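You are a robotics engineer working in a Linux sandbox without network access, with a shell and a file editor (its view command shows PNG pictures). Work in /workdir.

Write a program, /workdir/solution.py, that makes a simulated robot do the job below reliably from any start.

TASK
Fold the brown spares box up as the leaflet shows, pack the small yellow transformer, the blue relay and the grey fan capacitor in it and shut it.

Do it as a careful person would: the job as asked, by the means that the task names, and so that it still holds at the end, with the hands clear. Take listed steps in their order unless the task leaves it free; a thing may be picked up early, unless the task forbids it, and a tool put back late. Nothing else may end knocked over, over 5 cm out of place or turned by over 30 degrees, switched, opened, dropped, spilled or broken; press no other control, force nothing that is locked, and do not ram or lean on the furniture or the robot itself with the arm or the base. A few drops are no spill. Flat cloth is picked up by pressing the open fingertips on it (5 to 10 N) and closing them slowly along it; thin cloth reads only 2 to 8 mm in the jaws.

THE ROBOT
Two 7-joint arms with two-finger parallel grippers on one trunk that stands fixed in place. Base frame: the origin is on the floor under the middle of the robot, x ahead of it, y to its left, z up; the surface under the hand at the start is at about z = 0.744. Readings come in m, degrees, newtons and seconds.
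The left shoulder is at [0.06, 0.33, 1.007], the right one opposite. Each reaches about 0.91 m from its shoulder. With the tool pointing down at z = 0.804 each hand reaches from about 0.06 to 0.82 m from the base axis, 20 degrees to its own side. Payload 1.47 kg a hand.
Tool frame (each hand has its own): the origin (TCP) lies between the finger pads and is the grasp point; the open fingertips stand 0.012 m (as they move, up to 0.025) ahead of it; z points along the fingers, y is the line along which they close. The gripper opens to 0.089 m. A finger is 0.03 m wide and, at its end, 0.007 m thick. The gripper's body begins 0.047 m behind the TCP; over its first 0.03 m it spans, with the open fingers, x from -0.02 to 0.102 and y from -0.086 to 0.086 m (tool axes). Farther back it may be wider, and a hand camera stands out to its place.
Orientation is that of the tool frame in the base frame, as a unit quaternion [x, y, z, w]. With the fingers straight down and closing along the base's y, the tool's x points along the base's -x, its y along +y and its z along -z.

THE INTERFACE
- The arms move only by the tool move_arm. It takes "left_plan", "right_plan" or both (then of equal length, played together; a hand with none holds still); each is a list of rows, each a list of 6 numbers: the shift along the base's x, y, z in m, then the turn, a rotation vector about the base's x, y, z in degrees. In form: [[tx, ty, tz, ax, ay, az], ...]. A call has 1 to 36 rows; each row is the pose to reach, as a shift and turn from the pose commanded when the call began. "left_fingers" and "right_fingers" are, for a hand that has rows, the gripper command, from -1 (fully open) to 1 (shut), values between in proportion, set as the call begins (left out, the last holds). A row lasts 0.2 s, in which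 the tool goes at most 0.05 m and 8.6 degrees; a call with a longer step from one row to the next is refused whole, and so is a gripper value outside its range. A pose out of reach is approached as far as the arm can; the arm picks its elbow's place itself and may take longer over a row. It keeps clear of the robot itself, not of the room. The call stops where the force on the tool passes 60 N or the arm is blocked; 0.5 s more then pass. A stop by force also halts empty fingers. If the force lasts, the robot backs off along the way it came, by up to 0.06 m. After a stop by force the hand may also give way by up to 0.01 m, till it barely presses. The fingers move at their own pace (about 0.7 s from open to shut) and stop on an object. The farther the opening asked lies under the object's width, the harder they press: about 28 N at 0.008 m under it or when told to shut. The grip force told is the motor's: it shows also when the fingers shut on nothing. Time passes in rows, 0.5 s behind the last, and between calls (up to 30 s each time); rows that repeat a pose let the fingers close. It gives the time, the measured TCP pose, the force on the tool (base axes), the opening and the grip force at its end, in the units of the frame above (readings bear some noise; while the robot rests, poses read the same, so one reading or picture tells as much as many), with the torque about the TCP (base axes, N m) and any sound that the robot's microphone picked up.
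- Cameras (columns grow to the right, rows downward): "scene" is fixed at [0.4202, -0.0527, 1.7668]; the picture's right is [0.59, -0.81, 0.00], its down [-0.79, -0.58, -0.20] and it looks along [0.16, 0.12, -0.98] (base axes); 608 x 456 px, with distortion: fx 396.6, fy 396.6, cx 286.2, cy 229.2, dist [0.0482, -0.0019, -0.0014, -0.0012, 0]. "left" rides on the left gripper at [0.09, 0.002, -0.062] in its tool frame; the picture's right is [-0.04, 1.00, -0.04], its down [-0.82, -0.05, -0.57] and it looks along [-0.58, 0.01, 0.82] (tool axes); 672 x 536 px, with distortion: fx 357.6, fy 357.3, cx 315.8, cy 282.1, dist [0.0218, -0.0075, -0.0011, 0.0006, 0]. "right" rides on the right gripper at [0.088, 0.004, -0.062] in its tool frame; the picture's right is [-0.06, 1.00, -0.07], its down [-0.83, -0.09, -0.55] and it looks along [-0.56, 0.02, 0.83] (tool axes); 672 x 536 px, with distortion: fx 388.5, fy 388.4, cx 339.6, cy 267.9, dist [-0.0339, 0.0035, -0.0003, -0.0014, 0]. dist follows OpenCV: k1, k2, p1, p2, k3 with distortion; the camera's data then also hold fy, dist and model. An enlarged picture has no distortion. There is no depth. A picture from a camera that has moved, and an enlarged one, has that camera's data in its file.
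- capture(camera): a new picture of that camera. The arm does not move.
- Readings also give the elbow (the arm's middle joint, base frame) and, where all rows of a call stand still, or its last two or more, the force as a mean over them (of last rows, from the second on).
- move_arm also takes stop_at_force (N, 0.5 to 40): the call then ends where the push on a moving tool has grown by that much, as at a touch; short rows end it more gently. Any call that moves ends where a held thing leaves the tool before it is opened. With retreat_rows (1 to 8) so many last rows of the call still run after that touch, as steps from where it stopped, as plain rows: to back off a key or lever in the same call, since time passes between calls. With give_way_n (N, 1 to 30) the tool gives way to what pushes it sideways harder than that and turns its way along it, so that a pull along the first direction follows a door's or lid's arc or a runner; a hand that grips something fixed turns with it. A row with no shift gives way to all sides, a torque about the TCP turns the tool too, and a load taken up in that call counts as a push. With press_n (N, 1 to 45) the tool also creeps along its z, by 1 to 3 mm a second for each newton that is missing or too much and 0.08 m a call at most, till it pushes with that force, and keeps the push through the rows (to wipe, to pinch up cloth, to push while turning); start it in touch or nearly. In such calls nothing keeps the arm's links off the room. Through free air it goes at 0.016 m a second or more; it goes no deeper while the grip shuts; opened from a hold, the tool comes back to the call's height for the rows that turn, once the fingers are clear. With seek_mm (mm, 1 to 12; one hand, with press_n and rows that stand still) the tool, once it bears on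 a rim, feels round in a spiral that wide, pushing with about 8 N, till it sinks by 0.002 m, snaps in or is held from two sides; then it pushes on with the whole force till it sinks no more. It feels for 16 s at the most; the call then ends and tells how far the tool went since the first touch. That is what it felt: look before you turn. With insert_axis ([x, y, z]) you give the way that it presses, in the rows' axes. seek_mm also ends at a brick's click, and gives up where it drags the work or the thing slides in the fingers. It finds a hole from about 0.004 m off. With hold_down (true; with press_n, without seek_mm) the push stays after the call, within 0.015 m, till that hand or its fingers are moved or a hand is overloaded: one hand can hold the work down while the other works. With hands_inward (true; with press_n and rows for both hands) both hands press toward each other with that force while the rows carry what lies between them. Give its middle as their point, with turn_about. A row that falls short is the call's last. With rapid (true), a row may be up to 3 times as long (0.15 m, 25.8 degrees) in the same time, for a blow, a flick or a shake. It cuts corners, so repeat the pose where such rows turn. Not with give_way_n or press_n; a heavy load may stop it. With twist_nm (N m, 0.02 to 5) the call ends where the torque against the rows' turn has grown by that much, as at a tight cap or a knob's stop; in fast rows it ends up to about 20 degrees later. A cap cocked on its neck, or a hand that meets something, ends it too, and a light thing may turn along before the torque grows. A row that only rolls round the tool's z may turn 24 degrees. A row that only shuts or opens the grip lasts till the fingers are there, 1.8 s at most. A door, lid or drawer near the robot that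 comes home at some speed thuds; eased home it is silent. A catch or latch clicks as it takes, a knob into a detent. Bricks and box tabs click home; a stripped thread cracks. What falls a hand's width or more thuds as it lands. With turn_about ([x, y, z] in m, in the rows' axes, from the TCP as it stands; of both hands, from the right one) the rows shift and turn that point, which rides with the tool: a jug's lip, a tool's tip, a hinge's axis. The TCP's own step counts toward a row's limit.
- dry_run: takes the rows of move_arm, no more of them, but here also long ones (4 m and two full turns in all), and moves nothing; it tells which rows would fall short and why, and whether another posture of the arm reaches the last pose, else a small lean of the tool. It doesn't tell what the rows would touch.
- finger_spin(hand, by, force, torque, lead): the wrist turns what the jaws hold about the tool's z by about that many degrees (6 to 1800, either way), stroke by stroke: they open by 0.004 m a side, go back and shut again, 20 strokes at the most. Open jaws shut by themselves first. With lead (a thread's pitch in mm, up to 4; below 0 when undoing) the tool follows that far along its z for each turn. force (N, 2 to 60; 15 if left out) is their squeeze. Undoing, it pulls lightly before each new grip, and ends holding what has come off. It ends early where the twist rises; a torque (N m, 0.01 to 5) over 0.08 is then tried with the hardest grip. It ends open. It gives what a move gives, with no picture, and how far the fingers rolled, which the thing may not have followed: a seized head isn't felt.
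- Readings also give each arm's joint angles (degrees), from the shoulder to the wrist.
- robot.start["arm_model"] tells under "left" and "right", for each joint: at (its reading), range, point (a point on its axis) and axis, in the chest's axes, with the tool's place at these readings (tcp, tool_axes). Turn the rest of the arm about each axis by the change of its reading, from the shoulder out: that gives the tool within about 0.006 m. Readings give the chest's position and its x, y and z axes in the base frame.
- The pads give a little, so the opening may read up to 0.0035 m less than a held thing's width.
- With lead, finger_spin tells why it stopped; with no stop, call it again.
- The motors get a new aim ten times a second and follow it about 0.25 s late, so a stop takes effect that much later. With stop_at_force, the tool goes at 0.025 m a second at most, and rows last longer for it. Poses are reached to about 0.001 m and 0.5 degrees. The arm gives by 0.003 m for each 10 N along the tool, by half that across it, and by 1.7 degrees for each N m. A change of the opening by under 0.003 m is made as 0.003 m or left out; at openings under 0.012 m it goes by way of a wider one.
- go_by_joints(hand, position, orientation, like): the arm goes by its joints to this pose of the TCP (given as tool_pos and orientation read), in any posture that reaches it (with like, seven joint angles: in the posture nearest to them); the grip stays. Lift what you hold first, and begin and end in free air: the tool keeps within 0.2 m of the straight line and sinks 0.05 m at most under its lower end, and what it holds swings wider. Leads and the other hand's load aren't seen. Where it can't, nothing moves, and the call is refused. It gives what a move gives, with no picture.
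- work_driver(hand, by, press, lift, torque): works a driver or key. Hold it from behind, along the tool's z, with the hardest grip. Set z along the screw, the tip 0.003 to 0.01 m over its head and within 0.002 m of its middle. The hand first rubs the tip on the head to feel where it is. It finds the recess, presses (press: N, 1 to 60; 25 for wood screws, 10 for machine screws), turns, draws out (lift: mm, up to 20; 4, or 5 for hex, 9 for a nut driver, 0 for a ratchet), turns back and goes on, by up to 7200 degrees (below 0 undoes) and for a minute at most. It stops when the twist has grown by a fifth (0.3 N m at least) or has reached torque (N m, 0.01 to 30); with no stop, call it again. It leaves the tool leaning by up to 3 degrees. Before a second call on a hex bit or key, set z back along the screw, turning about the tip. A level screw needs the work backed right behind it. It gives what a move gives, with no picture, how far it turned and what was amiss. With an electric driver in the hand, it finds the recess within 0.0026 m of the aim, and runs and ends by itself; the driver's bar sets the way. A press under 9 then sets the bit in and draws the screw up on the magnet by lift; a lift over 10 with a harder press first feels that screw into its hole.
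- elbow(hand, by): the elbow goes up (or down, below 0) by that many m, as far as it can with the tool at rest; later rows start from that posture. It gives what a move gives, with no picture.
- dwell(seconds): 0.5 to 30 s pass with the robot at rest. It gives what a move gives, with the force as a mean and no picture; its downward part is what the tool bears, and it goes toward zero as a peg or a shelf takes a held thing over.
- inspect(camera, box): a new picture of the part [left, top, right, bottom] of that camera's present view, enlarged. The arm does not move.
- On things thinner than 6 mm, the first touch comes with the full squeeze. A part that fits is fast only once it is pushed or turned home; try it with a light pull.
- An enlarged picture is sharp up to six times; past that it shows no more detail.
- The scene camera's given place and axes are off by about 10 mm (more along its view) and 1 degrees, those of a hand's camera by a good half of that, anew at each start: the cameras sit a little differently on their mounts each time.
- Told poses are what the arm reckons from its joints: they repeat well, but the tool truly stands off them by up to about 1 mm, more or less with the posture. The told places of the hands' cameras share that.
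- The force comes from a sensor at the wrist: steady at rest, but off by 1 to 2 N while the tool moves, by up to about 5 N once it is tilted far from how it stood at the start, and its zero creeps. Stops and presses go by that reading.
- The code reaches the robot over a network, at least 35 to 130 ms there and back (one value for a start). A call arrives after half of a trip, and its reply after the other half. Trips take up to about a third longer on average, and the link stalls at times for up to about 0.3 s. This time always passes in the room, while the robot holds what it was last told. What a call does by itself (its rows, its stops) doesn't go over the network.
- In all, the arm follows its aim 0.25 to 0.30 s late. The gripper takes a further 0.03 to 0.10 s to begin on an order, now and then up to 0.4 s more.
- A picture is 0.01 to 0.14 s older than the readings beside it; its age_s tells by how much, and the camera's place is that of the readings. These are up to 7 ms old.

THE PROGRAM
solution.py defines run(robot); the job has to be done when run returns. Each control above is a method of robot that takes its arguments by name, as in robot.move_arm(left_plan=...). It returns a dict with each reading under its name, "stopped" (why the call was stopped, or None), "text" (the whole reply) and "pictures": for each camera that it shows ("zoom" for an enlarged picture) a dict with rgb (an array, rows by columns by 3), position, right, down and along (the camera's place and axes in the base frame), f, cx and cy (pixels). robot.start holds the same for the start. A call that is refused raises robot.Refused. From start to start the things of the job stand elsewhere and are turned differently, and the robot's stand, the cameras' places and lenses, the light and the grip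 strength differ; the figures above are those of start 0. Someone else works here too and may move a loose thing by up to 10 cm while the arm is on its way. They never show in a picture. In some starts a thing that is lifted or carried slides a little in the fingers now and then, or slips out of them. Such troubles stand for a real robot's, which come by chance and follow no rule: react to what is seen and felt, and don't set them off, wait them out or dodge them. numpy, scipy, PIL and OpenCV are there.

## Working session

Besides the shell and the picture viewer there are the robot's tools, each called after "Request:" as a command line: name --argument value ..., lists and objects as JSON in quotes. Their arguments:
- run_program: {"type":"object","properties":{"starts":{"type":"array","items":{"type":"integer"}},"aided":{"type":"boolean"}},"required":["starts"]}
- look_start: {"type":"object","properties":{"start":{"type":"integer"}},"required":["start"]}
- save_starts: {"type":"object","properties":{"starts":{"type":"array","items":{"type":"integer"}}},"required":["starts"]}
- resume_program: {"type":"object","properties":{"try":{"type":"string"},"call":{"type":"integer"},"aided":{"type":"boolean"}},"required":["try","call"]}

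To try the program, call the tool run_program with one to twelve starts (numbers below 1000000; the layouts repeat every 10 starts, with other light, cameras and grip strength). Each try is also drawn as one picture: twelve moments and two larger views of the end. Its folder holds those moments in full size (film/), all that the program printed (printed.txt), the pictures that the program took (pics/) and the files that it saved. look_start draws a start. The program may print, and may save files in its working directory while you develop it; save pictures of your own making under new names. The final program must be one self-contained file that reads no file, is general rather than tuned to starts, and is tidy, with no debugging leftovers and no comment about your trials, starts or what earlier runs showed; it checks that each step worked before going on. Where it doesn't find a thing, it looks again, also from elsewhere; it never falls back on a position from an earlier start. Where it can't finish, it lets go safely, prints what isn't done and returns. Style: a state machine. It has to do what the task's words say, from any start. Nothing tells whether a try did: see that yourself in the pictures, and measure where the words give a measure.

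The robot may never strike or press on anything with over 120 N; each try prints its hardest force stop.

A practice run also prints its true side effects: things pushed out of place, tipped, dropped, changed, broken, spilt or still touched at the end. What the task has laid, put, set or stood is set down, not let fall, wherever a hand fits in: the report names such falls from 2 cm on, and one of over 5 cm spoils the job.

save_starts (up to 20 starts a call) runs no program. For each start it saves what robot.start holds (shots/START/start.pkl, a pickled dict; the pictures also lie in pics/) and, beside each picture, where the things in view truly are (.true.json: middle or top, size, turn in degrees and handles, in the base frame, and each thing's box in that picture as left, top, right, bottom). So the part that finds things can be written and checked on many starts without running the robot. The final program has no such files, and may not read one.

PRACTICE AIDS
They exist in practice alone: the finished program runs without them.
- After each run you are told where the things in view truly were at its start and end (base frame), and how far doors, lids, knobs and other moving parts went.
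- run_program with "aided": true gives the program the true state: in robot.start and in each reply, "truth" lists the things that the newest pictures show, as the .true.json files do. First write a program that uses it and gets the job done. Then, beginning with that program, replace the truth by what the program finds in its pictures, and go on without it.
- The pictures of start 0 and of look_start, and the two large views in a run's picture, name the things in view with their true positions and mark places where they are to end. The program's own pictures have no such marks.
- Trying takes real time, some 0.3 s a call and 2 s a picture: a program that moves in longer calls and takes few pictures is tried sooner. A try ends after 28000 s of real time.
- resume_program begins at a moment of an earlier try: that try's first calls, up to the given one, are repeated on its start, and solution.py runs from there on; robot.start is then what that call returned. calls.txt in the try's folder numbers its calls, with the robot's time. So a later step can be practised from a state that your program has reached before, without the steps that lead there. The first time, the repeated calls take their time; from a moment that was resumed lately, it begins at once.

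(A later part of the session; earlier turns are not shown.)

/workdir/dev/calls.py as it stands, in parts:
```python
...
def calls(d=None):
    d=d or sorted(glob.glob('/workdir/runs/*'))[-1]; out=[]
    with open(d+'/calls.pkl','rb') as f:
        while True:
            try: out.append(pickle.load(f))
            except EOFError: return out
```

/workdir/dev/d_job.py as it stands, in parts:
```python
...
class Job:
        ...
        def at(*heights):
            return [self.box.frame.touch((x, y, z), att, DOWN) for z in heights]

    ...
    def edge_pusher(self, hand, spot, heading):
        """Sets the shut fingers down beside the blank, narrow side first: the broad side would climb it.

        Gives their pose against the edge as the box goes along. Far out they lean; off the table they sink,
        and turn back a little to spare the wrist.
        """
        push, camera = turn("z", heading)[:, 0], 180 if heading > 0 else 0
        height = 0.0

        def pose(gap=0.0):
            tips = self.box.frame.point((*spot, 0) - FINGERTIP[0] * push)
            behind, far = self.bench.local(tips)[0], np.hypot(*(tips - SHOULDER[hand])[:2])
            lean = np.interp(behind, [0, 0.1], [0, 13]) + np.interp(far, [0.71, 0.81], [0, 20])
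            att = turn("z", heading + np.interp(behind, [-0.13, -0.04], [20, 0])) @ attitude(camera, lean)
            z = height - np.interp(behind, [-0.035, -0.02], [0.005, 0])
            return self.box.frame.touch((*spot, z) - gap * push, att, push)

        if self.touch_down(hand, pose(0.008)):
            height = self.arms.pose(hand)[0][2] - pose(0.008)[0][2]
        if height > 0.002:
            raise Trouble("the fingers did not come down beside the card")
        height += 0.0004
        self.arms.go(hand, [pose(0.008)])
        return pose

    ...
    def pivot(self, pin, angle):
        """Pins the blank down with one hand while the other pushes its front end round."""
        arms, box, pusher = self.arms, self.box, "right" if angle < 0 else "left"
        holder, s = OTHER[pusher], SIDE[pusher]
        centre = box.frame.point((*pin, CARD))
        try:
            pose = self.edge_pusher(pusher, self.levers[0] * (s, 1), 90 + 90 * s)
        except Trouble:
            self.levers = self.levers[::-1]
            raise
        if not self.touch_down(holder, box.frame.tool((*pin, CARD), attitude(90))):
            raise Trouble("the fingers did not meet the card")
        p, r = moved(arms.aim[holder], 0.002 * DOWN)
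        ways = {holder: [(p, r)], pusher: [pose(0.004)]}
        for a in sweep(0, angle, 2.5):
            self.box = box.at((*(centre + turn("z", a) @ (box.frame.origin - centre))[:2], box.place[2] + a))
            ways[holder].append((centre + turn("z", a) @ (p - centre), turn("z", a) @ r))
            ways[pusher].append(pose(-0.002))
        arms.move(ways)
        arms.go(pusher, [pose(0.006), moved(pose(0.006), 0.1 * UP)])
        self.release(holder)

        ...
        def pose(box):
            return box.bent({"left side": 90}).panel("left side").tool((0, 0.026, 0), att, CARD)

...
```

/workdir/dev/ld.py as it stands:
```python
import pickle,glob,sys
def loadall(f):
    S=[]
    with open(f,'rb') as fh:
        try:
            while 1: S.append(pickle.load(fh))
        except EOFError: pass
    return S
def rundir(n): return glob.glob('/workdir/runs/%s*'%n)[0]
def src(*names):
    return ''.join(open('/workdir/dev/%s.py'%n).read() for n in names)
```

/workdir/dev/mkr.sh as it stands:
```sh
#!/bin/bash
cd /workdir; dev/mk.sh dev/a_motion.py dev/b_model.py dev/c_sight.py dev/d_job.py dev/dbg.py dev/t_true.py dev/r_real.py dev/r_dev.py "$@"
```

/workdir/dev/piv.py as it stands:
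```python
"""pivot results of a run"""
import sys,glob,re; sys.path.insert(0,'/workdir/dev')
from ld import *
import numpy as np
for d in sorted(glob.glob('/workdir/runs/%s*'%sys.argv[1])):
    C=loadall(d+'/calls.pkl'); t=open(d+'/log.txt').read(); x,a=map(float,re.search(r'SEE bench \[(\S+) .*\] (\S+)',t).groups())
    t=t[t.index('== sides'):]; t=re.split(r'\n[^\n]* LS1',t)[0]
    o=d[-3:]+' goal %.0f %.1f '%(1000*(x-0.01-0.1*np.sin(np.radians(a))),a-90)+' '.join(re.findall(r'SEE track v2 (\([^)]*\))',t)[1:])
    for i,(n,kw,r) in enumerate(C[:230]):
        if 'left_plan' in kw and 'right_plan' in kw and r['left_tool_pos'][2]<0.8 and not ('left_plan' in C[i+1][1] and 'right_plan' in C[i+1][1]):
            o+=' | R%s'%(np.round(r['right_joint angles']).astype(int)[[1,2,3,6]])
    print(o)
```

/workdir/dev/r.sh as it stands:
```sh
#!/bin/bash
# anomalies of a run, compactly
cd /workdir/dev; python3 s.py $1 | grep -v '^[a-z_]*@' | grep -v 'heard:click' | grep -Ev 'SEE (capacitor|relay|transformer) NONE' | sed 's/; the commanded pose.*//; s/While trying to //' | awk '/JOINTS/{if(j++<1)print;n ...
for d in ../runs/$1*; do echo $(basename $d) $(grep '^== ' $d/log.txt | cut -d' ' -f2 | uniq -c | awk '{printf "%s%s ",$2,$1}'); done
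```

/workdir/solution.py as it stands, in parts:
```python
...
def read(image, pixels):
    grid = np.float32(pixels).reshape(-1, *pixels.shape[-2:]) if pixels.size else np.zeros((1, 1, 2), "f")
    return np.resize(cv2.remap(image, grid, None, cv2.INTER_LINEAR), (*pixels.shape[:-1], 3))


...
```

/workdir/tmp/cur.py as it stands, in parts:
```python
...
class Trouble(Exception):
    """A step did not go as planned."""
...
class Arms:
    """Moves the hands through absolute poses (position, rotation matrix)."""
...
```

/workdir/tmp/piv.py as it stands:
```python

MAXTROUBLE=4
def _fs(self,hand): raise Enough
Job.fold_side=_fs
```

Request:
run_program --starts '[7387]' --aided true

```text
start 7387: the program ran to its end; ended at 990 s after 489 calls; force stops 0; side effects: none; picture: runs/072_start7387/film.png
truly, at the start (base frame, m): brown spares box middle [0.643, 0.256, 0.75], turned -4.0 degrees; small yellow transformer middle [0.53, 0.068, 0.761], turned 124.0 degrees; brown spares box inside top [0.643, 0.258, 0.752], turned -4.0 degrees; blue relay middle [0.659, 0.057, 0.759], turned -10.0 degrees; grey fan capacitor middle [0.687, -0.109, 0.758], turned 80.0 degrees; brown spares box left side middle [0.532, 0.264, 0.75], turned to 0.0 degrees (shut 90.0, open 0.0); brown spares box left front ear middle [0.525, 0.162, 0.75], turned to -0.0 degrees (shut 90.0, open 0.0); brown spares box left back ear middle [0.54, 0.364, 0.75], turned to 0.0 degrees (shut 90.0, open 0.0); brown spares box front wall middle [0.635, 0.156, 0.75], turned to -0.0 degrees (shut 90.0, open 0.0); brown spares box wall top middle [0.633, 0.129, 0.75], turned to -0.0 degrees (shut 90.0, open 0.0); brown spares box left lid wing middle [0.557, 0.462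, 0.75], turned to 0.0 degrees (shut 90.0, open 0.0); brown spares box inner wall middle [0.632, 0.102, 0.75], turned to 0.0 degrees (shut 90.0, open 0.0); brown spares box back wall middle [0.65, 0.357, 0.75], turned to -0.0 degrees (shut 90.0, open 0.0)
truly, at the end (base frame, m): brown spares box middle [0.544, 0.016, 0.75], turned 1.0 degrees; brown spares box inside top [0.544, 0.018, 0.752], turned 1.0 degrees; brown spares box wall top middle [0.545, -0.058, 0.799], turned to 82.1 degrees (shut 90.0, open 0.0); brown spares box lid flap middle [0.545, -0.049, 0.778], turned to 86.7 degrees (shut 90.0, open 0.0); brown spares box front wall middle [0.545, -0.061, 0.774], turned to 89.5 degrees (shut 90.0, open 0.0); brown spares box inner wall middle [0.545, -0.054, 0.776], turned to 97.0 degrees (shut 90.0, open 0.0); brown spares box lid middle [0.544, 0.023, 0.798], turned to 93.0 degrees (shut 90.0, open 0.0); brown spares box left lid wing middle [0.464, 0.019, 0.78], turned to 96.2 degrees (shut 90.0, open 0.0); brown spares box left side middle [0.458, 0.015, 0.774], turned to 90.0 degrees (shut 90.0, open 0.0); brown spares box back wall middle [0.543, 0.094, 0.774], turned to 87.4 degrees (shut 90.0, open 0.0); brown spares box right lid wing middle [0.625, 0.021, 0.779], turned to 93.1 degrees (shut 90.0, open 0.0); brown spares box right side middle [0.63, 0.017, 0.774], turned to 91.1 degrees (shut 90.0, open 0.0); leaflet middle [0.93, 0.275, 0.881], turned -79.0 degrees
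truly, parts that move: brown spares box left side turns from 90 (shut) to 0 (open) degrees: 0 at the start, 0 to 159.6 on the way, 90 at the end; brown spares box left front ear turns from 90 (shut) to 0 (open) degrees: -0 at the start, -72.8 to 152.4 on the way, 89.6 at the end; brown spares box left back ear turns from 90 (shut) to 0 (open) degrees: 0 at the start, -74.6 to 157.1 on the way, 89.4 at the end; brown spares box front wall turns from 90 (shut) to 0 (open) degrees: -0 at the start, -1.6 to 90.6 on the way, 89.5 at the end; brown spares box wall top turns from 90 (shut) to 0 (open) degrees: -0 at the start, -0.4 to 98.6 on the way, 82.1 at the end; brown spares box left lid wing turns from 90 (shut) to 0 (open) degrees: 0 at the start, -0.2 to 166.9 on the way, 96.2 at the end; brown spares box inner wall turns from 90 (shut) to 0 (open) degrees: 0 at the start, -0.4 to 109.4 on the way, 97 at the end; brown spares box back wall turns from 90 (shut) to 0 (open) degrees: -0 at the start, -1.1 to 90.5 on the way, 87.4 at the end
```

```bash
cd /workdir && dev/r.sh 072; awk '/== sides/{n++} n==2' runs/072_start7387/log.txt | cut -c1-130; python3 dev/piv.py 072; grep -A22 -m1 "== wings" runs/072_start7387/log.txt | cut -c1-150
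```

```text
##### 072_start7387 489 989.7 s capture
    SEE transformer (537 65 124) size 40 35 20 err -6.8 -4.3 -0 !!
END  
072_start7387 survey1 clear4 sides5 ears3 front_wall2 roll5 back_wall2 wings2 flap2 pack4 shut2 END1
== sides at call 100
101 moveLR t176
102 capt t-1
103 capt t-1
SEE track v2 (567 -35 -6.7) err 0.8 1.3 0.3 agr 0.91 
104 moveR t180
105 moveR t182
106 moveR t184 STOP row 7 (right hand): the force on the tool changed by as much as was a
107 moveR t185 STOP row 4 (right hand): the force on the tool changed by as much as was a
108 moveR t186
109 moveL t189
110 moveL t191
111 moveL t194 STOP row 9 (left hand): the force on the tool changed by as much as was as
112 moveL t195 STOP row 3 (left hand): the force on the tool changed by as much as was as
113 moveLR t202 box(418,108,750)y-84t0 Fl(-0.7,2.2,6.3) Fr(1.4,-2.6,0.1)
114 moveR t204 box(418,109,750)y-84t0 Fl(-0.7,1.2,6.0)
115 moveL t205
116 moveL t207
387 goal 416 -86.1 (567 -35 -6.7) (419 110 -83.7) | R[  7   2 147 127]
== wings at call 311
312 moveLR t638
313 capt t-1
314 capt t-1
SEE track v2 (503 85 3.8) err 1.7 0.6 -0.2 agr 0.80 
315 moveR t641
316 go_b t643
317 moveL t645
318 moveL t649
319 moveL t650 box(502,84,751)y4t0 Gl3.1/25N
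320 moveL t653 BW80 LID8 box(503,83,753)y4t2 Gl2.7/25N
321 moveL t660 BW83 LID6 box(521,76,753)y-90t2 Gl3.1/25N
322 moveR t663 box(521,77,752)y-90t2 Gl2.7/25N Fr(-0.7,0.3,1.8)
323 moveR t666 Gl2.7/25N Fr(-0.9,0.5,1.7)
324 moveR t667 box(519,77,752)y-90t2 Gl2.7/25N Fr(0.6,0.5,1.7) Gr2.7/25N
325 moveLR t673 BW82 LID8 FL-2 RW94 box(492,26,752)y-61t1 Fl(0.3,-3.6,-1.6) Gl3.1/25N Fr(-1.1,4.4,2.8) Gr3.1/26N ELBOWr0.89
326 dwel t677 box(492,26,752)y-60t1 Fl(0.3,-3.6,-1.4) Gl3.1/25N Fr(-1.1,4.3,2.8) Gr3.1/25N ELBOWr0.89
327 moveLR t680 LID7 RW52 box(503,51,753)y-73t2 Fl(-0.4,-3.6,-0.3) Gl3.1/25N Fr(0.3,4.5,1.7) Gr3.1/24N ELBOWr0.95
328 moveR t681 BW83 LID6 FL-1 box(502,50,752)y-73t2 Gl2.7/25N Fr(-0.6,1.1,1.7) ELBOWr0.95
329 moveR t682 Gl2.7/25N Fr(-0.4,0.5,1.8) ELBOWr0.95
330 moveLR t684 BW80 LID8 FL0 box(518,75,753)y-89t2 Gl3.1/26N Fr(-0.8,1.0,2.0) ELBOWr0.92
331 moveR t688 RW128 box(519,80,753)y-89t2 Fl(0.0,3.6,-0.3) Gl2.7/25N Fr(-1.1,-3.9,1.7) ELBOWr0.92
332 moveR t690 RW140 box(520,80,753)y-89t2 Fl(2.0,2.7,-0.6) Gl2.7/25N Fr(-2.9,-2.3,2.3) Gr22.8/2N ELBOWr0.92
```

```bash
cd /workdir; python3 - <<'E'
import sys; sys.path.insert(0,'/workdir/dev')
from ld import *
C=loadall('runs/072_start7387/calls.pkl')
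for n in range(105,114):
    r=C[n-1][2]; print(n,r['right_tool_pos'],r['right_orientation'],r['right_wrist_force'],r['left_tool_pos'],r['left_wrist_force'])
kw=C[112][1]
open('solution.py','w').write('''import numpy as np
from scipy.spatial.transform import Rotation as R
L=np.array(%r); P=np.array(%r)
def rel(A,i,j):
    if i<0: return A[:j+1].tolist()
    return [np.r_[a[:3]-A[i,:3],(R.from_rotvec(a[3:],degrees=True)*R.from_rotvec(A[i,3:],degrees=True).inv()).as_rotvec(degrees=True)].tolist() for a in A[i+1:j+1]]
def show(r):
    T={t['name']:t for t in r.get('truth',[])}; b=T.get('brown spares box')
    print(r['right_tool_pos'],r['right_wrist_force'],r['left_tool_pos'],r['left_wrist_force'],b and (b['centre'],b['yaw']))
def run(robot):
    show(robot.start); print(robot.start['right_orientation'])
    for i,j in ((-1,0),(0,1),(1,2),(2,4),(4,7),(7,12)):
        show(robot.move_arm(left_plan=rel(L,i,j),right_plan=rel(P,i,j)))
'''%(kw['left_plan'],kw['right_plan']))
E
```

```text
105 [0.6473, -0.2027, 0.7807] [0.991, -0.06, 0.116, 0.009] [0.2, 0.2, -0.2] [0.5203, 0.1251, 0.9883] [0.4, 0.0, -0.1]
106 [0.6475, -0.2032, 0.7762] [0.991, -0.06, 0.116, 0.009] [0.4, 0.4, 0.0] [0.5202, 0.1251, 0.9883] [0.5, -0.1, -0.2]
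107 [0.6475, -0.203, 0.7761] [0.992, -0.058, 0.113, 0.008] [-0.3, -0.2, 1.3] [0.5202, 0.1251, 0.9883] [0.4, -0.1, -0.1]
108 [0.6471, -0.2022, 0.776] [0.992, -0.058, 0.114, 0.008] [0.3, -0.3, -0.2] [0.5202, 0.1251, 0.9883] [0.3, -0.2, -0.3]
109 [0.6472, -0.2022, 0.7761] [0.992, -0.058, 0.114, 0.008] [0.5, -0.2, 0.1] [0.5699, 0.1231, 0.8161] [0.4, 0.0, 0.0]
110 [0.6471, -0.2022, 0.7761] [0.992, -0.058, 0.114, 0.008] [0.3, -0.4, -0.1] [0.5687, 0.1236, 0.782] [0.3, -0.2, 0.0]
111 [0.6471, -0.2022, 0.776] [0.992, -0.058, 0.114, 0.008] [0.5, -0.2, 0.0] [0.569, 0.1237, 0.7758] [-0.2, 0.3, 0.1]
112 [0.6471, -0.2022, 0.7761] [0.992, -0.058, 0.114, 0.008] [0.3, -0.2, 0.1] [0.569, 0.1237, 0.7758] [0.0, 0.4, 0.1]
113 [0.2584, -0.0061, 0.7679] [0.833, -0.553, 0.002, 0.003] [1.4, -2.6, 0.1] [0.5693, 0.1238, 0.7756] [-0.7, 2.2, 6.3]
```

Request:
resume_program --try "070_start7387" --call 103 --aided true

```text
start 7387: the program ran to its end; ended at 193 s after 6 calls; force stops 0; side effects: spares inner is still touched; spares lid is still touched; picture: runs/073_start7387/film.png
truly, at the start (base frame, m): brown spares box middle [0.643, 0.256, 0.75], turned -4.0 degrees; small yellow transformer middle [0.53, 0.068, 0.761], turned 124.0 degrees; brown spares box inside top [0.643, 0.258, 0.752], turned -4.0 degrees; blue relay middle [0.659, 0.057, 0.759], turned -10.0 degrees; grey fan capacitor middle [0.687, -0.109, 0.758], turned 80.0 degrees; brown spares box left side middle [0.532, 0.264, 0.75], turned to 0.0 degrees (shut 90.0, open 0.0); brown spares box left front ear middle [0.525, 0.162, 0.75], turned to -0.0 degrees (shut 90.0, open 0.0); brown spares box left back ear middle [0.54, 0.364, 0.75], turned to 0.0 degrees (shut 90.0, open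 0.0); brown spares box front wall middle [0.635, 0.156, 0.75], turned to -0.0 degrees (shut 90.0, open 0.0); brown spares box wall top middle [0.633, 0.129, 0.75], turned to -0.0 degrees (shut 90.0, open 0.0); brown spares box left lid wing middle [0.557, 0.462, 0.75], turned to 0.0 degrees (shut 90.0, open 0.0); brown spares box inner wall middle [0.632, 0.102, 0.75], turned to 0.0 degrees (shut 90.0, open 0.0); brown spares box back wall middle [0.65, 0.357, 0.75], turned to -0.0 degrees (shut 90.0, open 0.0)
truly, at the end (base frame, m): brown spares box middle [0.55, -0.034, 0.75], turned -12.0 degrees; small yellow transformer middle [0.542, -0.283, 0.761], turned -176.0 degrees; brown spares box inside top [0.55, -0.032, 0.752], turned -12.0 degrees; blue relay middle [0.552, -0.357, 0.759], turned 5.0 degrees; grey fan capacitor middle [0.549, -0.432, 0.758], turned 94.0 degrees; brown spares box inner wall middle [0.519, -0.186, 0.75], turned to 0.0 degrees (shut 90.0, open 0.0); brown spares box lid middle [0.59, 0.158, 0.75], turned to 0.0 degrees (shut 90.0, open 0.0); brown spares box wall top middle [0.524, -0.16, 0.75], turned to -0.0 degrees (shut 90.0, open 0.0); brown spares box back wall middle [0.571, 0.065, 0.75], turned to -0.0 degrees (shut 90.0, open 0.0); brown spares box front wall middle [0.53, -0.133, 0.75], turned to 0.0 degrees (shut 90.0, open 0.0); brown spares box left lid wing middle [0.492, 0.181, 0.75], turned to 0.1 degrees (shut 90.0, open 0.0); brown spares box left front ear middle [0.421, -0.112, 0.75], turned to 0.2 degrees (shut 90.0, open 0.0); brown spares box left back ear middle [0.462, 0.087, 0.75], turned to 0.1 degrees (shut 90.0, open 0.0); brown spares box right lid wing middle [0.689, 0.141, 0.75], turned to 0.1 degrees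 (shut 90.0, open 0.0); brown spares box lid flap middle [0.608, 0.247, 0.75], turned to 0.0 degrees (shut 90.0, open 0.0); brown spares box right back ear middle [0.679, 0.042, 0.75], turned to 0.1 degrees (shut 90.0, open 0.0)
truly, parts that move: brown spares box left side turns from 90 (shut) to 0 (open) degrees: 0 at the start, 0 to 0 on the way, 0 at the end; brown spares box left front ear turns from 90 (shut) to 0 (open) degrees: -0 at the start, -0 to 0.2 on the way, 0.2 at the end; brown spares box left back ear turns from 90 (shut) to 0 (open) degrees: 0 at the start, 0 to 0.1 on the way, 0.1 at the end; brown spares box front wall turns from 90 (shut) to 0 (open) degrees: -0 at the start, -0 to -0 on the way, 0 at the end; brown spares box wall top turns from 90 (shut) to 0 (open) degrees: -0 at the start, -0 to -0 on the way, -0 at the end; brown spares box left lid wing turns from 90 (shut) to 0 (open) degrees: 0 at the start, 0 to 0.1 on the way, 0.1 at the end; brown spares box inner wall turns from 90 (shut) to 0 (open) degrees: 0 at the start, 0 to 0 on the way, 0 at the end; brown spares box back wall turns from 90 (shut) to 0 (open) degrees: -0 at the start, -0.1 to -0 on the way, -0 at the end
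[0.6514, -0.2029, 0.7759] [0.3, 0.1, 0.0] [0.5683, 0.1225, 0.7759] [0.6, -0.3, 0.2] ([0.567, -0.037, 0.75], -6.0)
[0.993, -0.048, 0.11, 0.005]
[0.6478, -0.2026, 0.7765] [0.1, 0.2, 0.0] [0.5683, 0.1225, 0.7758] [-1.1, 0.2, 3.3] ([0.567, -0.037, 0.75], -6.0)
[0.6418, -0.2023, 0.7766] [2.5, -0.4, -0.3] [0.5684, 0.1224, 0.7758] [-1.2, 0.2, 3.3] ([0.567, -0.037, 0.75], -6.0)
[0.629, -0.2042, 0.778] [4.3, -0.5, 1.2] [0.5684, 0.1221, 0.7758] [-1.3, 0.0, 3.6] ([0.561, -0.037, 0.75], -8.0)
[0.6007, -0.2074, 0.7788] [2.2, -0.2, 3.1] [0.5691, 0.1223, 0.7758] [0.4, -0.6, 2.9] ([0.55, -0.034, 0.75], -12.0)
[0.5587, -0.2079, 0.7789] [3.3, 0.6, 3.1] [0.5693, 0.1224, 0.7758] [-0.1, -0.5, 4.4] ([0.55, -0.034, 0.75], -12.0)
[0.4915, -0.1992, 0.7775] [3.7, -0.5, 5.4] [0.5695, 0.1222, 0.7758] [-0.7, 0.4, 3.5] ([0.55, -0.034, 0.75], -12.0)
```

```bash
cd /workdir; sed -i 's/^def rel(A,i,j):/P[1:,2]-=0.002*np.clip(1+(P[1:,0]+0.115)\/0.1,0,1)\ndef rel(A,i,j):/; s/(4,7),(7,12))/(4,7),(7,12),(12,20),(20,len(P)-1))/' solution.py && python3 - <<'E'
p='dev/d_job.py'; s=open(p).read()
def rep(a,b):
    global s
    assert s.count(a)==1,a
    s=s.replace(a,b)
rep("""        and turn back a little to spare the wrist.
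""","""        and turn back a little to spare the wrist. A hard push lifts leaning fingers, so it is aimed lower.
""")
rep("        def pose(gap=0.0):\n","        def pose(gap=0.0, hard=False):\n")
rep("z = height - np.interp(behind, [-0.035, -0.02], [0.005, 0])\n","z = height - np.interp(behind, [-0.035, -0.02], [0.005, 0]) - 0.00015 * lean * hard\n")
rep("ways[pusher].append(pose(-0.002))","ways[pusher].append(pose(-0.002, hard=True))")
open(p,'w').write(s)
E
```

```text
(no output)
```

Request:
resume_program --try "070_start7387" --call 103 --aided true

```text
start 7387: the program ran to its end; ended at 198 s after 8 calls; force stops 0; side effects: spares inner is still touched; spares lid is still touched; picture: runs/074_start7387/film.png
truly, at the start (base frame, m): brown spares box middle [0.643, 0.256, 0.75], turned -4.0 degrees; small yellow transformer middle [0.53, 0.068, 0.761], turned 124.0 degrees; brown spares box inside top [0.643, 0.258, 0.752], turned -4.0 degrees; blue relay middle [0.659, 0.057, 0.759], turned -10.0 degrees; grey fan capacitor middle [0.687, -0.109, 0.758], turned 80.0 degrees; brown spares box left side middle [0.532, 0.264, 0.75], turned to 0.0 degrees (shut 90.0, open 0.0); brown spares box left front ear middle [0.525, 0.162, 0.75], turned to -0.0 degrees (shut 90.0, open 0.0); brown spares box left back ear middle [0.54, 0.364, 0.75], turned to 0.0 degrees (shut 90.0, open 0.0); brown spares box front wall middle [0.635, 0.156, 0.75], turned to -0.0 degrees (shut 90.0, open 0.0); brown spares box wall top middle [0.633, 0.129, 0.75], turned to -0.0 degrees (shut 90.0, open 0.0); brown spares box left lid wing middle [0.557, 0.462, 0.75], turned to 0.0 degrees (shut 90.0, open 0.0); brown spares box inner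 wall middle [0.632, 0.102, 0.75], turned to 0.0 degrees (shut 90.0, open 0.0); brown spares box back wall middle [0.65, 0.357, 0.75], turned to -0.0 degrees (shut 90.0, open 0.0)
truly, at the end (base frame, m): brown spares box middle [0.416, 0.109, 0.75], turned -84.0 degrees; small yellow transformer middle [0.542, -0.283, 0.761], turned -176.0 degrees; brown spares box inside top [0.418, 0.109, 0.752], turned -84.0 degrees; blue relay middle [0.552, -0.357, 0.759], turned 5.0 degrees; grey fan capacitor middle [0.549, -0.432, 0.758], turned 94.0 degrees; brown spares box lid middle [0.612, 0.129, 0.75], turned to 0.0 degrees (shut 90.0, open 0.0); brown spares box back wall middle [0.517, 0.119, 0.75], turned to 0.0 degrees (shut 90.0, open 0.0); brown spares box right front ear middle [0.326, -0.012, 0.75], turned to -0.0 degrees (shut 90.0, open 0.0); brown spares box inner wall middle [0.262, 0.092, 0.75], turned to -0.4 degrees (shut 90.0, open 0.0); brown spares box wall top middle [0.289, 0.095, 0.75], turned to -0.4 degrees (shut 90.0, open 0.0); brown spares box right lid wing middle [0.625, 0.03, 0.75], turned to 0.1 degrees (shut 90.0, open 0.0); brown spares box left lid wing middle [0.604, 0.229, 0.75], turned to 0.1 degrees (shut 90.0, open 0.0); brown spares box front wall middle [0.316, 0.098, 0.75], turned to 0.1 degrees (shut 90.0, open 0.0); brown spares box right back ear middle [0.528, 0.009, 0.75], turned to 0.2 degrees (shut 90.0, open 0.0); brown spares box left back ear middle [0.504, 0.229, 0.75], turned to 0.2 degrees (shut 90.0, open 0.0); brown spares box lid flap middle [0.702, 0.139, 0.75], turned to 0.1 degrees (shut 90.0, open 0.0)
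truly, parts that move: brown spares box left side turns from 90 (shut) to 0 (open) degrees: 0 at the start, 0 to 0 on the way, 0 at the end; brown spares box left front ear turns from 90 (shut) to 0 (open) degrees: -0 at the start, -0 to -0 on the way, -0 at the end; brown spares box left back ear turns from 90 (shut) to 0 (open) degrees: 0 at the start, 0 to 0.2 on the way, 0.2 at the end; brown spares box front wall turns from 90 (shut) to 0 (open) degrees: -0 at the start, -0.5 to 0.1 on the way, 0.1 at the end; brown spares box wall top turns from 90 (shut) to 0 (open) degrees: -0 at the start, -1 to -0 on the way, -0.4 at the end; brown spares box left lid wing turns from 90 (shut) to 0 (open) degrees: 0 at the start, 0 to 0.1 on the way, 0.1 at the end; brown spares box inner wall turns from 90 (shut) to 0 (open) degrees: 0 at the start, -0.7 to 0 on the way, -0.4 at the end; brown spares box back wall turns from 90 (shut) to 0 (open) degrees: -0 at the start, -0 to -0 on the way, 0 at the end
[0.6514, -0.2029, 0.7759] [0.3, 0.1, 0.0] [0.5683, 0.1225, 0.7759] [0.6, -0.3, 0.2] ([0.567, -0.037, 0.75], -6.0)
[0.993, -0.048, 0.11, 0.005]
[0.6478, -0.2026, 0.7765] [0.1, 0.2, 0.0] [0.5683, 0.1225, 0.7758] [-1.1, 0.2, 3.3] ([0.567, -0.037, 0.75], -6.0)
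[0.6427, -0.2019, 0.7759] [3.7, -0.2, 2.1] [0.5683, 0.1225, 0.7758] [-1.3, 0.5, 3.6] ([0.567, -0.037, 0.75], -6.0)
[0.6299, -0.2043, 0.776] [4.5, 0.2, 1.8] [0.5684, 0.1222, 0.7759] [-1.9, -0.2, 3.9] ([0.561, -0.036, 0.75], -8.0)
[0.6027, -0.2076, 0.7766] [5.2, 0.2, 2.0] [0.5686, 0.1223, 0.7758] [-0.3, 0.1, 3.7] ([0.547, -0.034, 0.75], -13.0)
[0.5595, -0.2091, 0.7762] [5.1, -0.4, 1.5] [0.5687, 0.1223, 0.7758] [-0.6, 0.2, 5.1] ([0.527, -0.028, 0.75], -20.0)
[0.491, -0.2004, 0.7746] [3.2, -2.2, 2.1] [0.5684, 0.1221, 0.7758] [-1.7, 0.8, 5.8] ([0.496, -0.012, 0.75], -32.0)
[0.3881, -0.1567, 0.768] [2.4, -0.9, -0.7] [0.5687, 0.1227, 0.7757] [-0.7, 0.4, 5.2] ([0.454, 0.023, 0.75], -51.0)
[0.2624, -0.006, 0.7678] [-0.7, -1.7, -0.3] [0.5685, 0.1229, 0.7757] [-0.8, 0.7, 6.0] ([0.416, 0.109, 0.75], -84.0)
```

```bash
cd /workdir; cat > tmp/inj.py <<'E'

import sys as _sys
MAXTROUBLE=30
_seen=set()
def _once(key):
    if key in _seen: return False
    _seen.add(key); return True
def _wrap(cls,name):
    f=getattr(cls,name)
    def g(self,*a,**k):
        fr=_sys._getframe(1); out=f(self,*a,**k); who=fr.f_code.co_name
        if who not in ('touch_down','pick') and not (name=='approach' and who in ('take_lid','fold_wing','fold_flap','slide_tray')) and _once((who,fr.f_lineno,fr.f_locals.get('side') if who=='fold_wing' else 0)):
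            raise Trouble('INJ %s in %s'%(name,who))
        return out
    setattr(cls,name,g)
_wrap(Arms,'approach'); _wrap(Job,'grip_card')
_go=Arms.go
def _go2(self,*a,**k):
    fr=_sys._getframe(1); out=_go(self,*a,**k)
    if fr.f_code.co_name=='roll_front' and fr.f_locals.get('curl',0)>130 and _once('roll'): raise Trouble('INJ roll')
    return out
Arms.go=_go2
_shut=Job.shut_lid
def _shut2(self):
    if _once('shut'): self.box=self.box.at(self.box.place+(0,-0.014,0))
    _shut(self)
Job.shut_lid=_shut2
E
dev/mkr.sh tmp/inj.py
```

```text
(no output)
```

Request:
run_program --starts '[7387,1954]' --aided true

```text
start 7387: the program ran to its end; ended at 2657 s after 614 calls; force stops 0; side effects: none; picture: runs/075_start7387/film.png
truly, at the start (base frame, m): brown spares box middle [0.643, 0.256, 0.75], turned -4.0 degrees; small yellow transformer middle [0.53, 0.068, 0.761], turned 124.0 degrees; brown spares box inside top [0.643, 0.258, 0.752], turned -4.0 degrees; blue relay middle [0.659, 0.057, 0.759], turned -10.0 degrees; grey fan capacitor middle [0.687, -0.109, 0.758], turned 80.0 degrees; brown spares box left side middle [0.532, 0.264, 0.75], turned to 0.0 degrees (shut 90.0, open 0.0); brown spares box left front ear middle [0.525, 0.162, 0.75], turned to -0.0 degrees (shut 90.0, open 0.0); brown spares box left back ear middle [0.54, 0.364, 0.75], turned to 0.0 degrees (shut 90.0, open 0.0); brown spares box front wall middle [0.635, 0.156, 0.75], turned to -0.0 degrees (shut 90.0, open 0.0); brown spares box wall top middle [0.633, 0.129, 0.75], turned to -0.0 degrees (shut 90.0, open 0.0); brown spares box left lid wing middle [0.557, 0.462, 0.75], turned to 0.0 degrees (shut 90.0, open 0.0); brown spares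 box inner wall middle [0.632, 0.102, 0.75], turned to 0.0 degrees (shut 90.0, open 0.0); brown spares box back wall middle [0.65, 0.357, 0.75], turned to -0.0 degrees (shut 90.0, open 0.0)
truly, at the end (base frame, m): brown spares box middle [0.588, 0.145, 0.821], turned 0.0 degrees; small yellow transformer middle [0.542, -0.283, 0.761], turned -176.0 degrees; brown spares box inside top [0.588, 0.143, 0.82], turned 0.0 degrees; blue relay middle [0.551, -0.358, 0.759], turned 4.0 degrees; grey fan capacitor middle [0.549, -0.433, 0.758], turned 94.0 degrees; brown spares box left side middle [0.502, 0.137, 0.798], turned to 91.4 degrees (shut 90.0, open 0.0); brown spares box back wall middle [0.588, 0.052, 0.834], turned to 49.6 degrees (shut 90.0, open 0.0); brown spares box left front ear middle [0.531, 0.207, 0.774], turned to 89.6 degrees (shut 90.0, open 0.0); brown spares box inner wall middle [0.588, 0.202, 0.774], turned to 94.8 degrees (shut 90.0, open 0.0); brown spares box front wall middle [0.588, 0.209, 0.772], turned to 89.4 degrees (shut 90.0, open 0.0); brown spares box left lid wing middle [0.487, -0.033, 0.784], turned to 1.4 degrees (shut 90.0, open 0.0); brown spares box right front ear middle [0.645, 0.206, 0.774], turned to 89.6 degrees (shut 90.0, open 0.0); brown spares box lid middle [0.588, -0.031, 0.786], turned to -0.4 degrees (shut 90.0, open 0.0); brown spares box right side middle [0.674, 0.137, 0.798], turned to 91.0 degrees (shut 90.0, open 0.0); brown spares box lid flap middle [0.588, -0.112, 0.75], turned to -29.9 degrees (shut 90.0, open 0.0); brown spares box right lid wing middle [0.688, -0.034, 0.784], turned to 0.3 degrees (shut 90.0, open 0.0)
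truly, parts that move: brown spares box left side turns from 90 (shut) to 0 (open) degrees: 0 at the start, 0 to 159.8 on the way, 91.4 at the end; brown spares box left front ear turns from 90 (shut) to 0 (open) degrees: -0 at the start, -73.5 to 167.2 on the way, 89.6 at the end; brown spares box left back ear turns from 90 (shut) to 0 (open) degrees: 0 at the start, -75 to 156.7 on the way, 89.9 at the end; brown spares box front wall turns from 90 (shut) to 0 (open) degrees: -0 at the start, -2.5 to 90.8 on the way, 89.4 at the end; brown spares box wall top turns from 90 (shut) to 0 (open) degrees: -0 at the start, -1.5 to 99 on the way, 84.3 at the end; brown spares box left lid wing turns from 90 (shut) to 0 (open) degrees: 0 at the start, 0 to 2.3 on the way, 1.4 at the end; brown spares box inner wall turns from 90 (shut) to 0 (open) degrees: 0 at the start, -1.1 to 109.9 on the way, 94.8 at the end; brown spares box back wall turns from 90 (shut) to 0 (open) degrees: -0 at the start, -1.2 to 89 on the way, 49.6 at the end

start 1954: the program ran to its end; ended at 2313 s after 561 calls; force stops 0; side effects: spares on the floor; picture: runs/075_start1954/film.png
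truly, at the start (base frame, m): brown spares box middle [0.596, 0.092, 0.748], turned -48.0 degrees; small yellow transformer middle [0.779, -0.122, 0.757], turned -68.0 degrees; brown spares box inside top [0.597, 0.093, 0.749], turned -48.0 degrees; blue relay middle [0.617, -0.178, 0.757], turned 161.0 degrees; grey fan capacitor middle [0.707, -0.16, 0.756], turned -54.0 degrees; brown spares box left front ear middle [0.446, 0.106, 0.748], turned to -0.0 degrees (shut 90.0, open 0.0); brown spares box inner wall middle [0.48, -0.011, 0.748], turned to -0.0 degrees (shut 90.0, open 0.0); brown spares box wall top middle [0.5, 0.006, 0.748], turned to -0.0 degrees (shut 90.0, open 0.0); brown spares box right front ear middle [0.593, -0.059, 0.748], turned to -0.0 degrees (shut 90.0, open 0.0); brown spares box left side middle [0.522, 0.174, 0.748], turned to 0.0 degrees (shut 90.0, open 0.0); brown spares box front wall middle [0.521, 0.025, 0.748], turned to -0.0 degrees (shut 90.0, open 0.0); brown spares box left back ear middle [0.597, 0.241, 0.748], turned to 0.0 degrees (shut 90.0, open 0.0); brown spares box right side middle [0.669, 0.009, 0.748], turned to 0.0 degrees (shut 90.0, open 0.0)
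truly, at the end (base frame, m): brown spares box middle [0.435, 0.115, 0.008], turned -26.0 degrees; small yellow transformer middle [0.556, -0.287, 0.757], turned -179.0 degrees; brown spares box inside top [0.435, 0.116, 0.009], turned -26.0 degrees; blue relay middle [0.552, -0.438, 0.757], turned -180.0 degrees; grey fan capacitor middle [0.56, -0.364, 0.756], turned -89.0 degrees
truly, parts that move: brown spares box left front ear turns from 90 (shut) to 0 (open) degrees: -0 at the start, -72.5 to 168.6 on the way, 89.6 at the end; brown spares box inner wall turns from 90 (shut) to 0 (open) degrees: -0 at the start, -0 to 108.8 on the way, 94.7 at the end; brown spares box wall top turns from 90 (shut) to 0 (open) degrees: -0 at the start, -0 to 98.7 on the way, 84.4 at the end; brown spares box right front ear turns from 90 (shut) to 0 (open) degrees: -0 at the start, -71.2 to 154.6 on the way, 89.6 at the end; brown spares box left side turns from 90 (shut) to 0 (open) degrees: 0 at the start, 0 to 159.2 on the way, 91.4 at the end; brown spares box front wall turns from 90 (shut) to 0 (open) degrees: -0 at the start, -1.9 to 90.8 on the way, 89.4 at the end; brown spares box left back ear turns from 90 (shut) to 0 (open) degrees: 0 at the start, -73.1 to 156.4 on the way, 90.4 at the end; brown spares box right side turns from 90 (shut) to 0 (open) degrees: 0 at the start, 0 to 158.8 on the way, 91 at the end
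```

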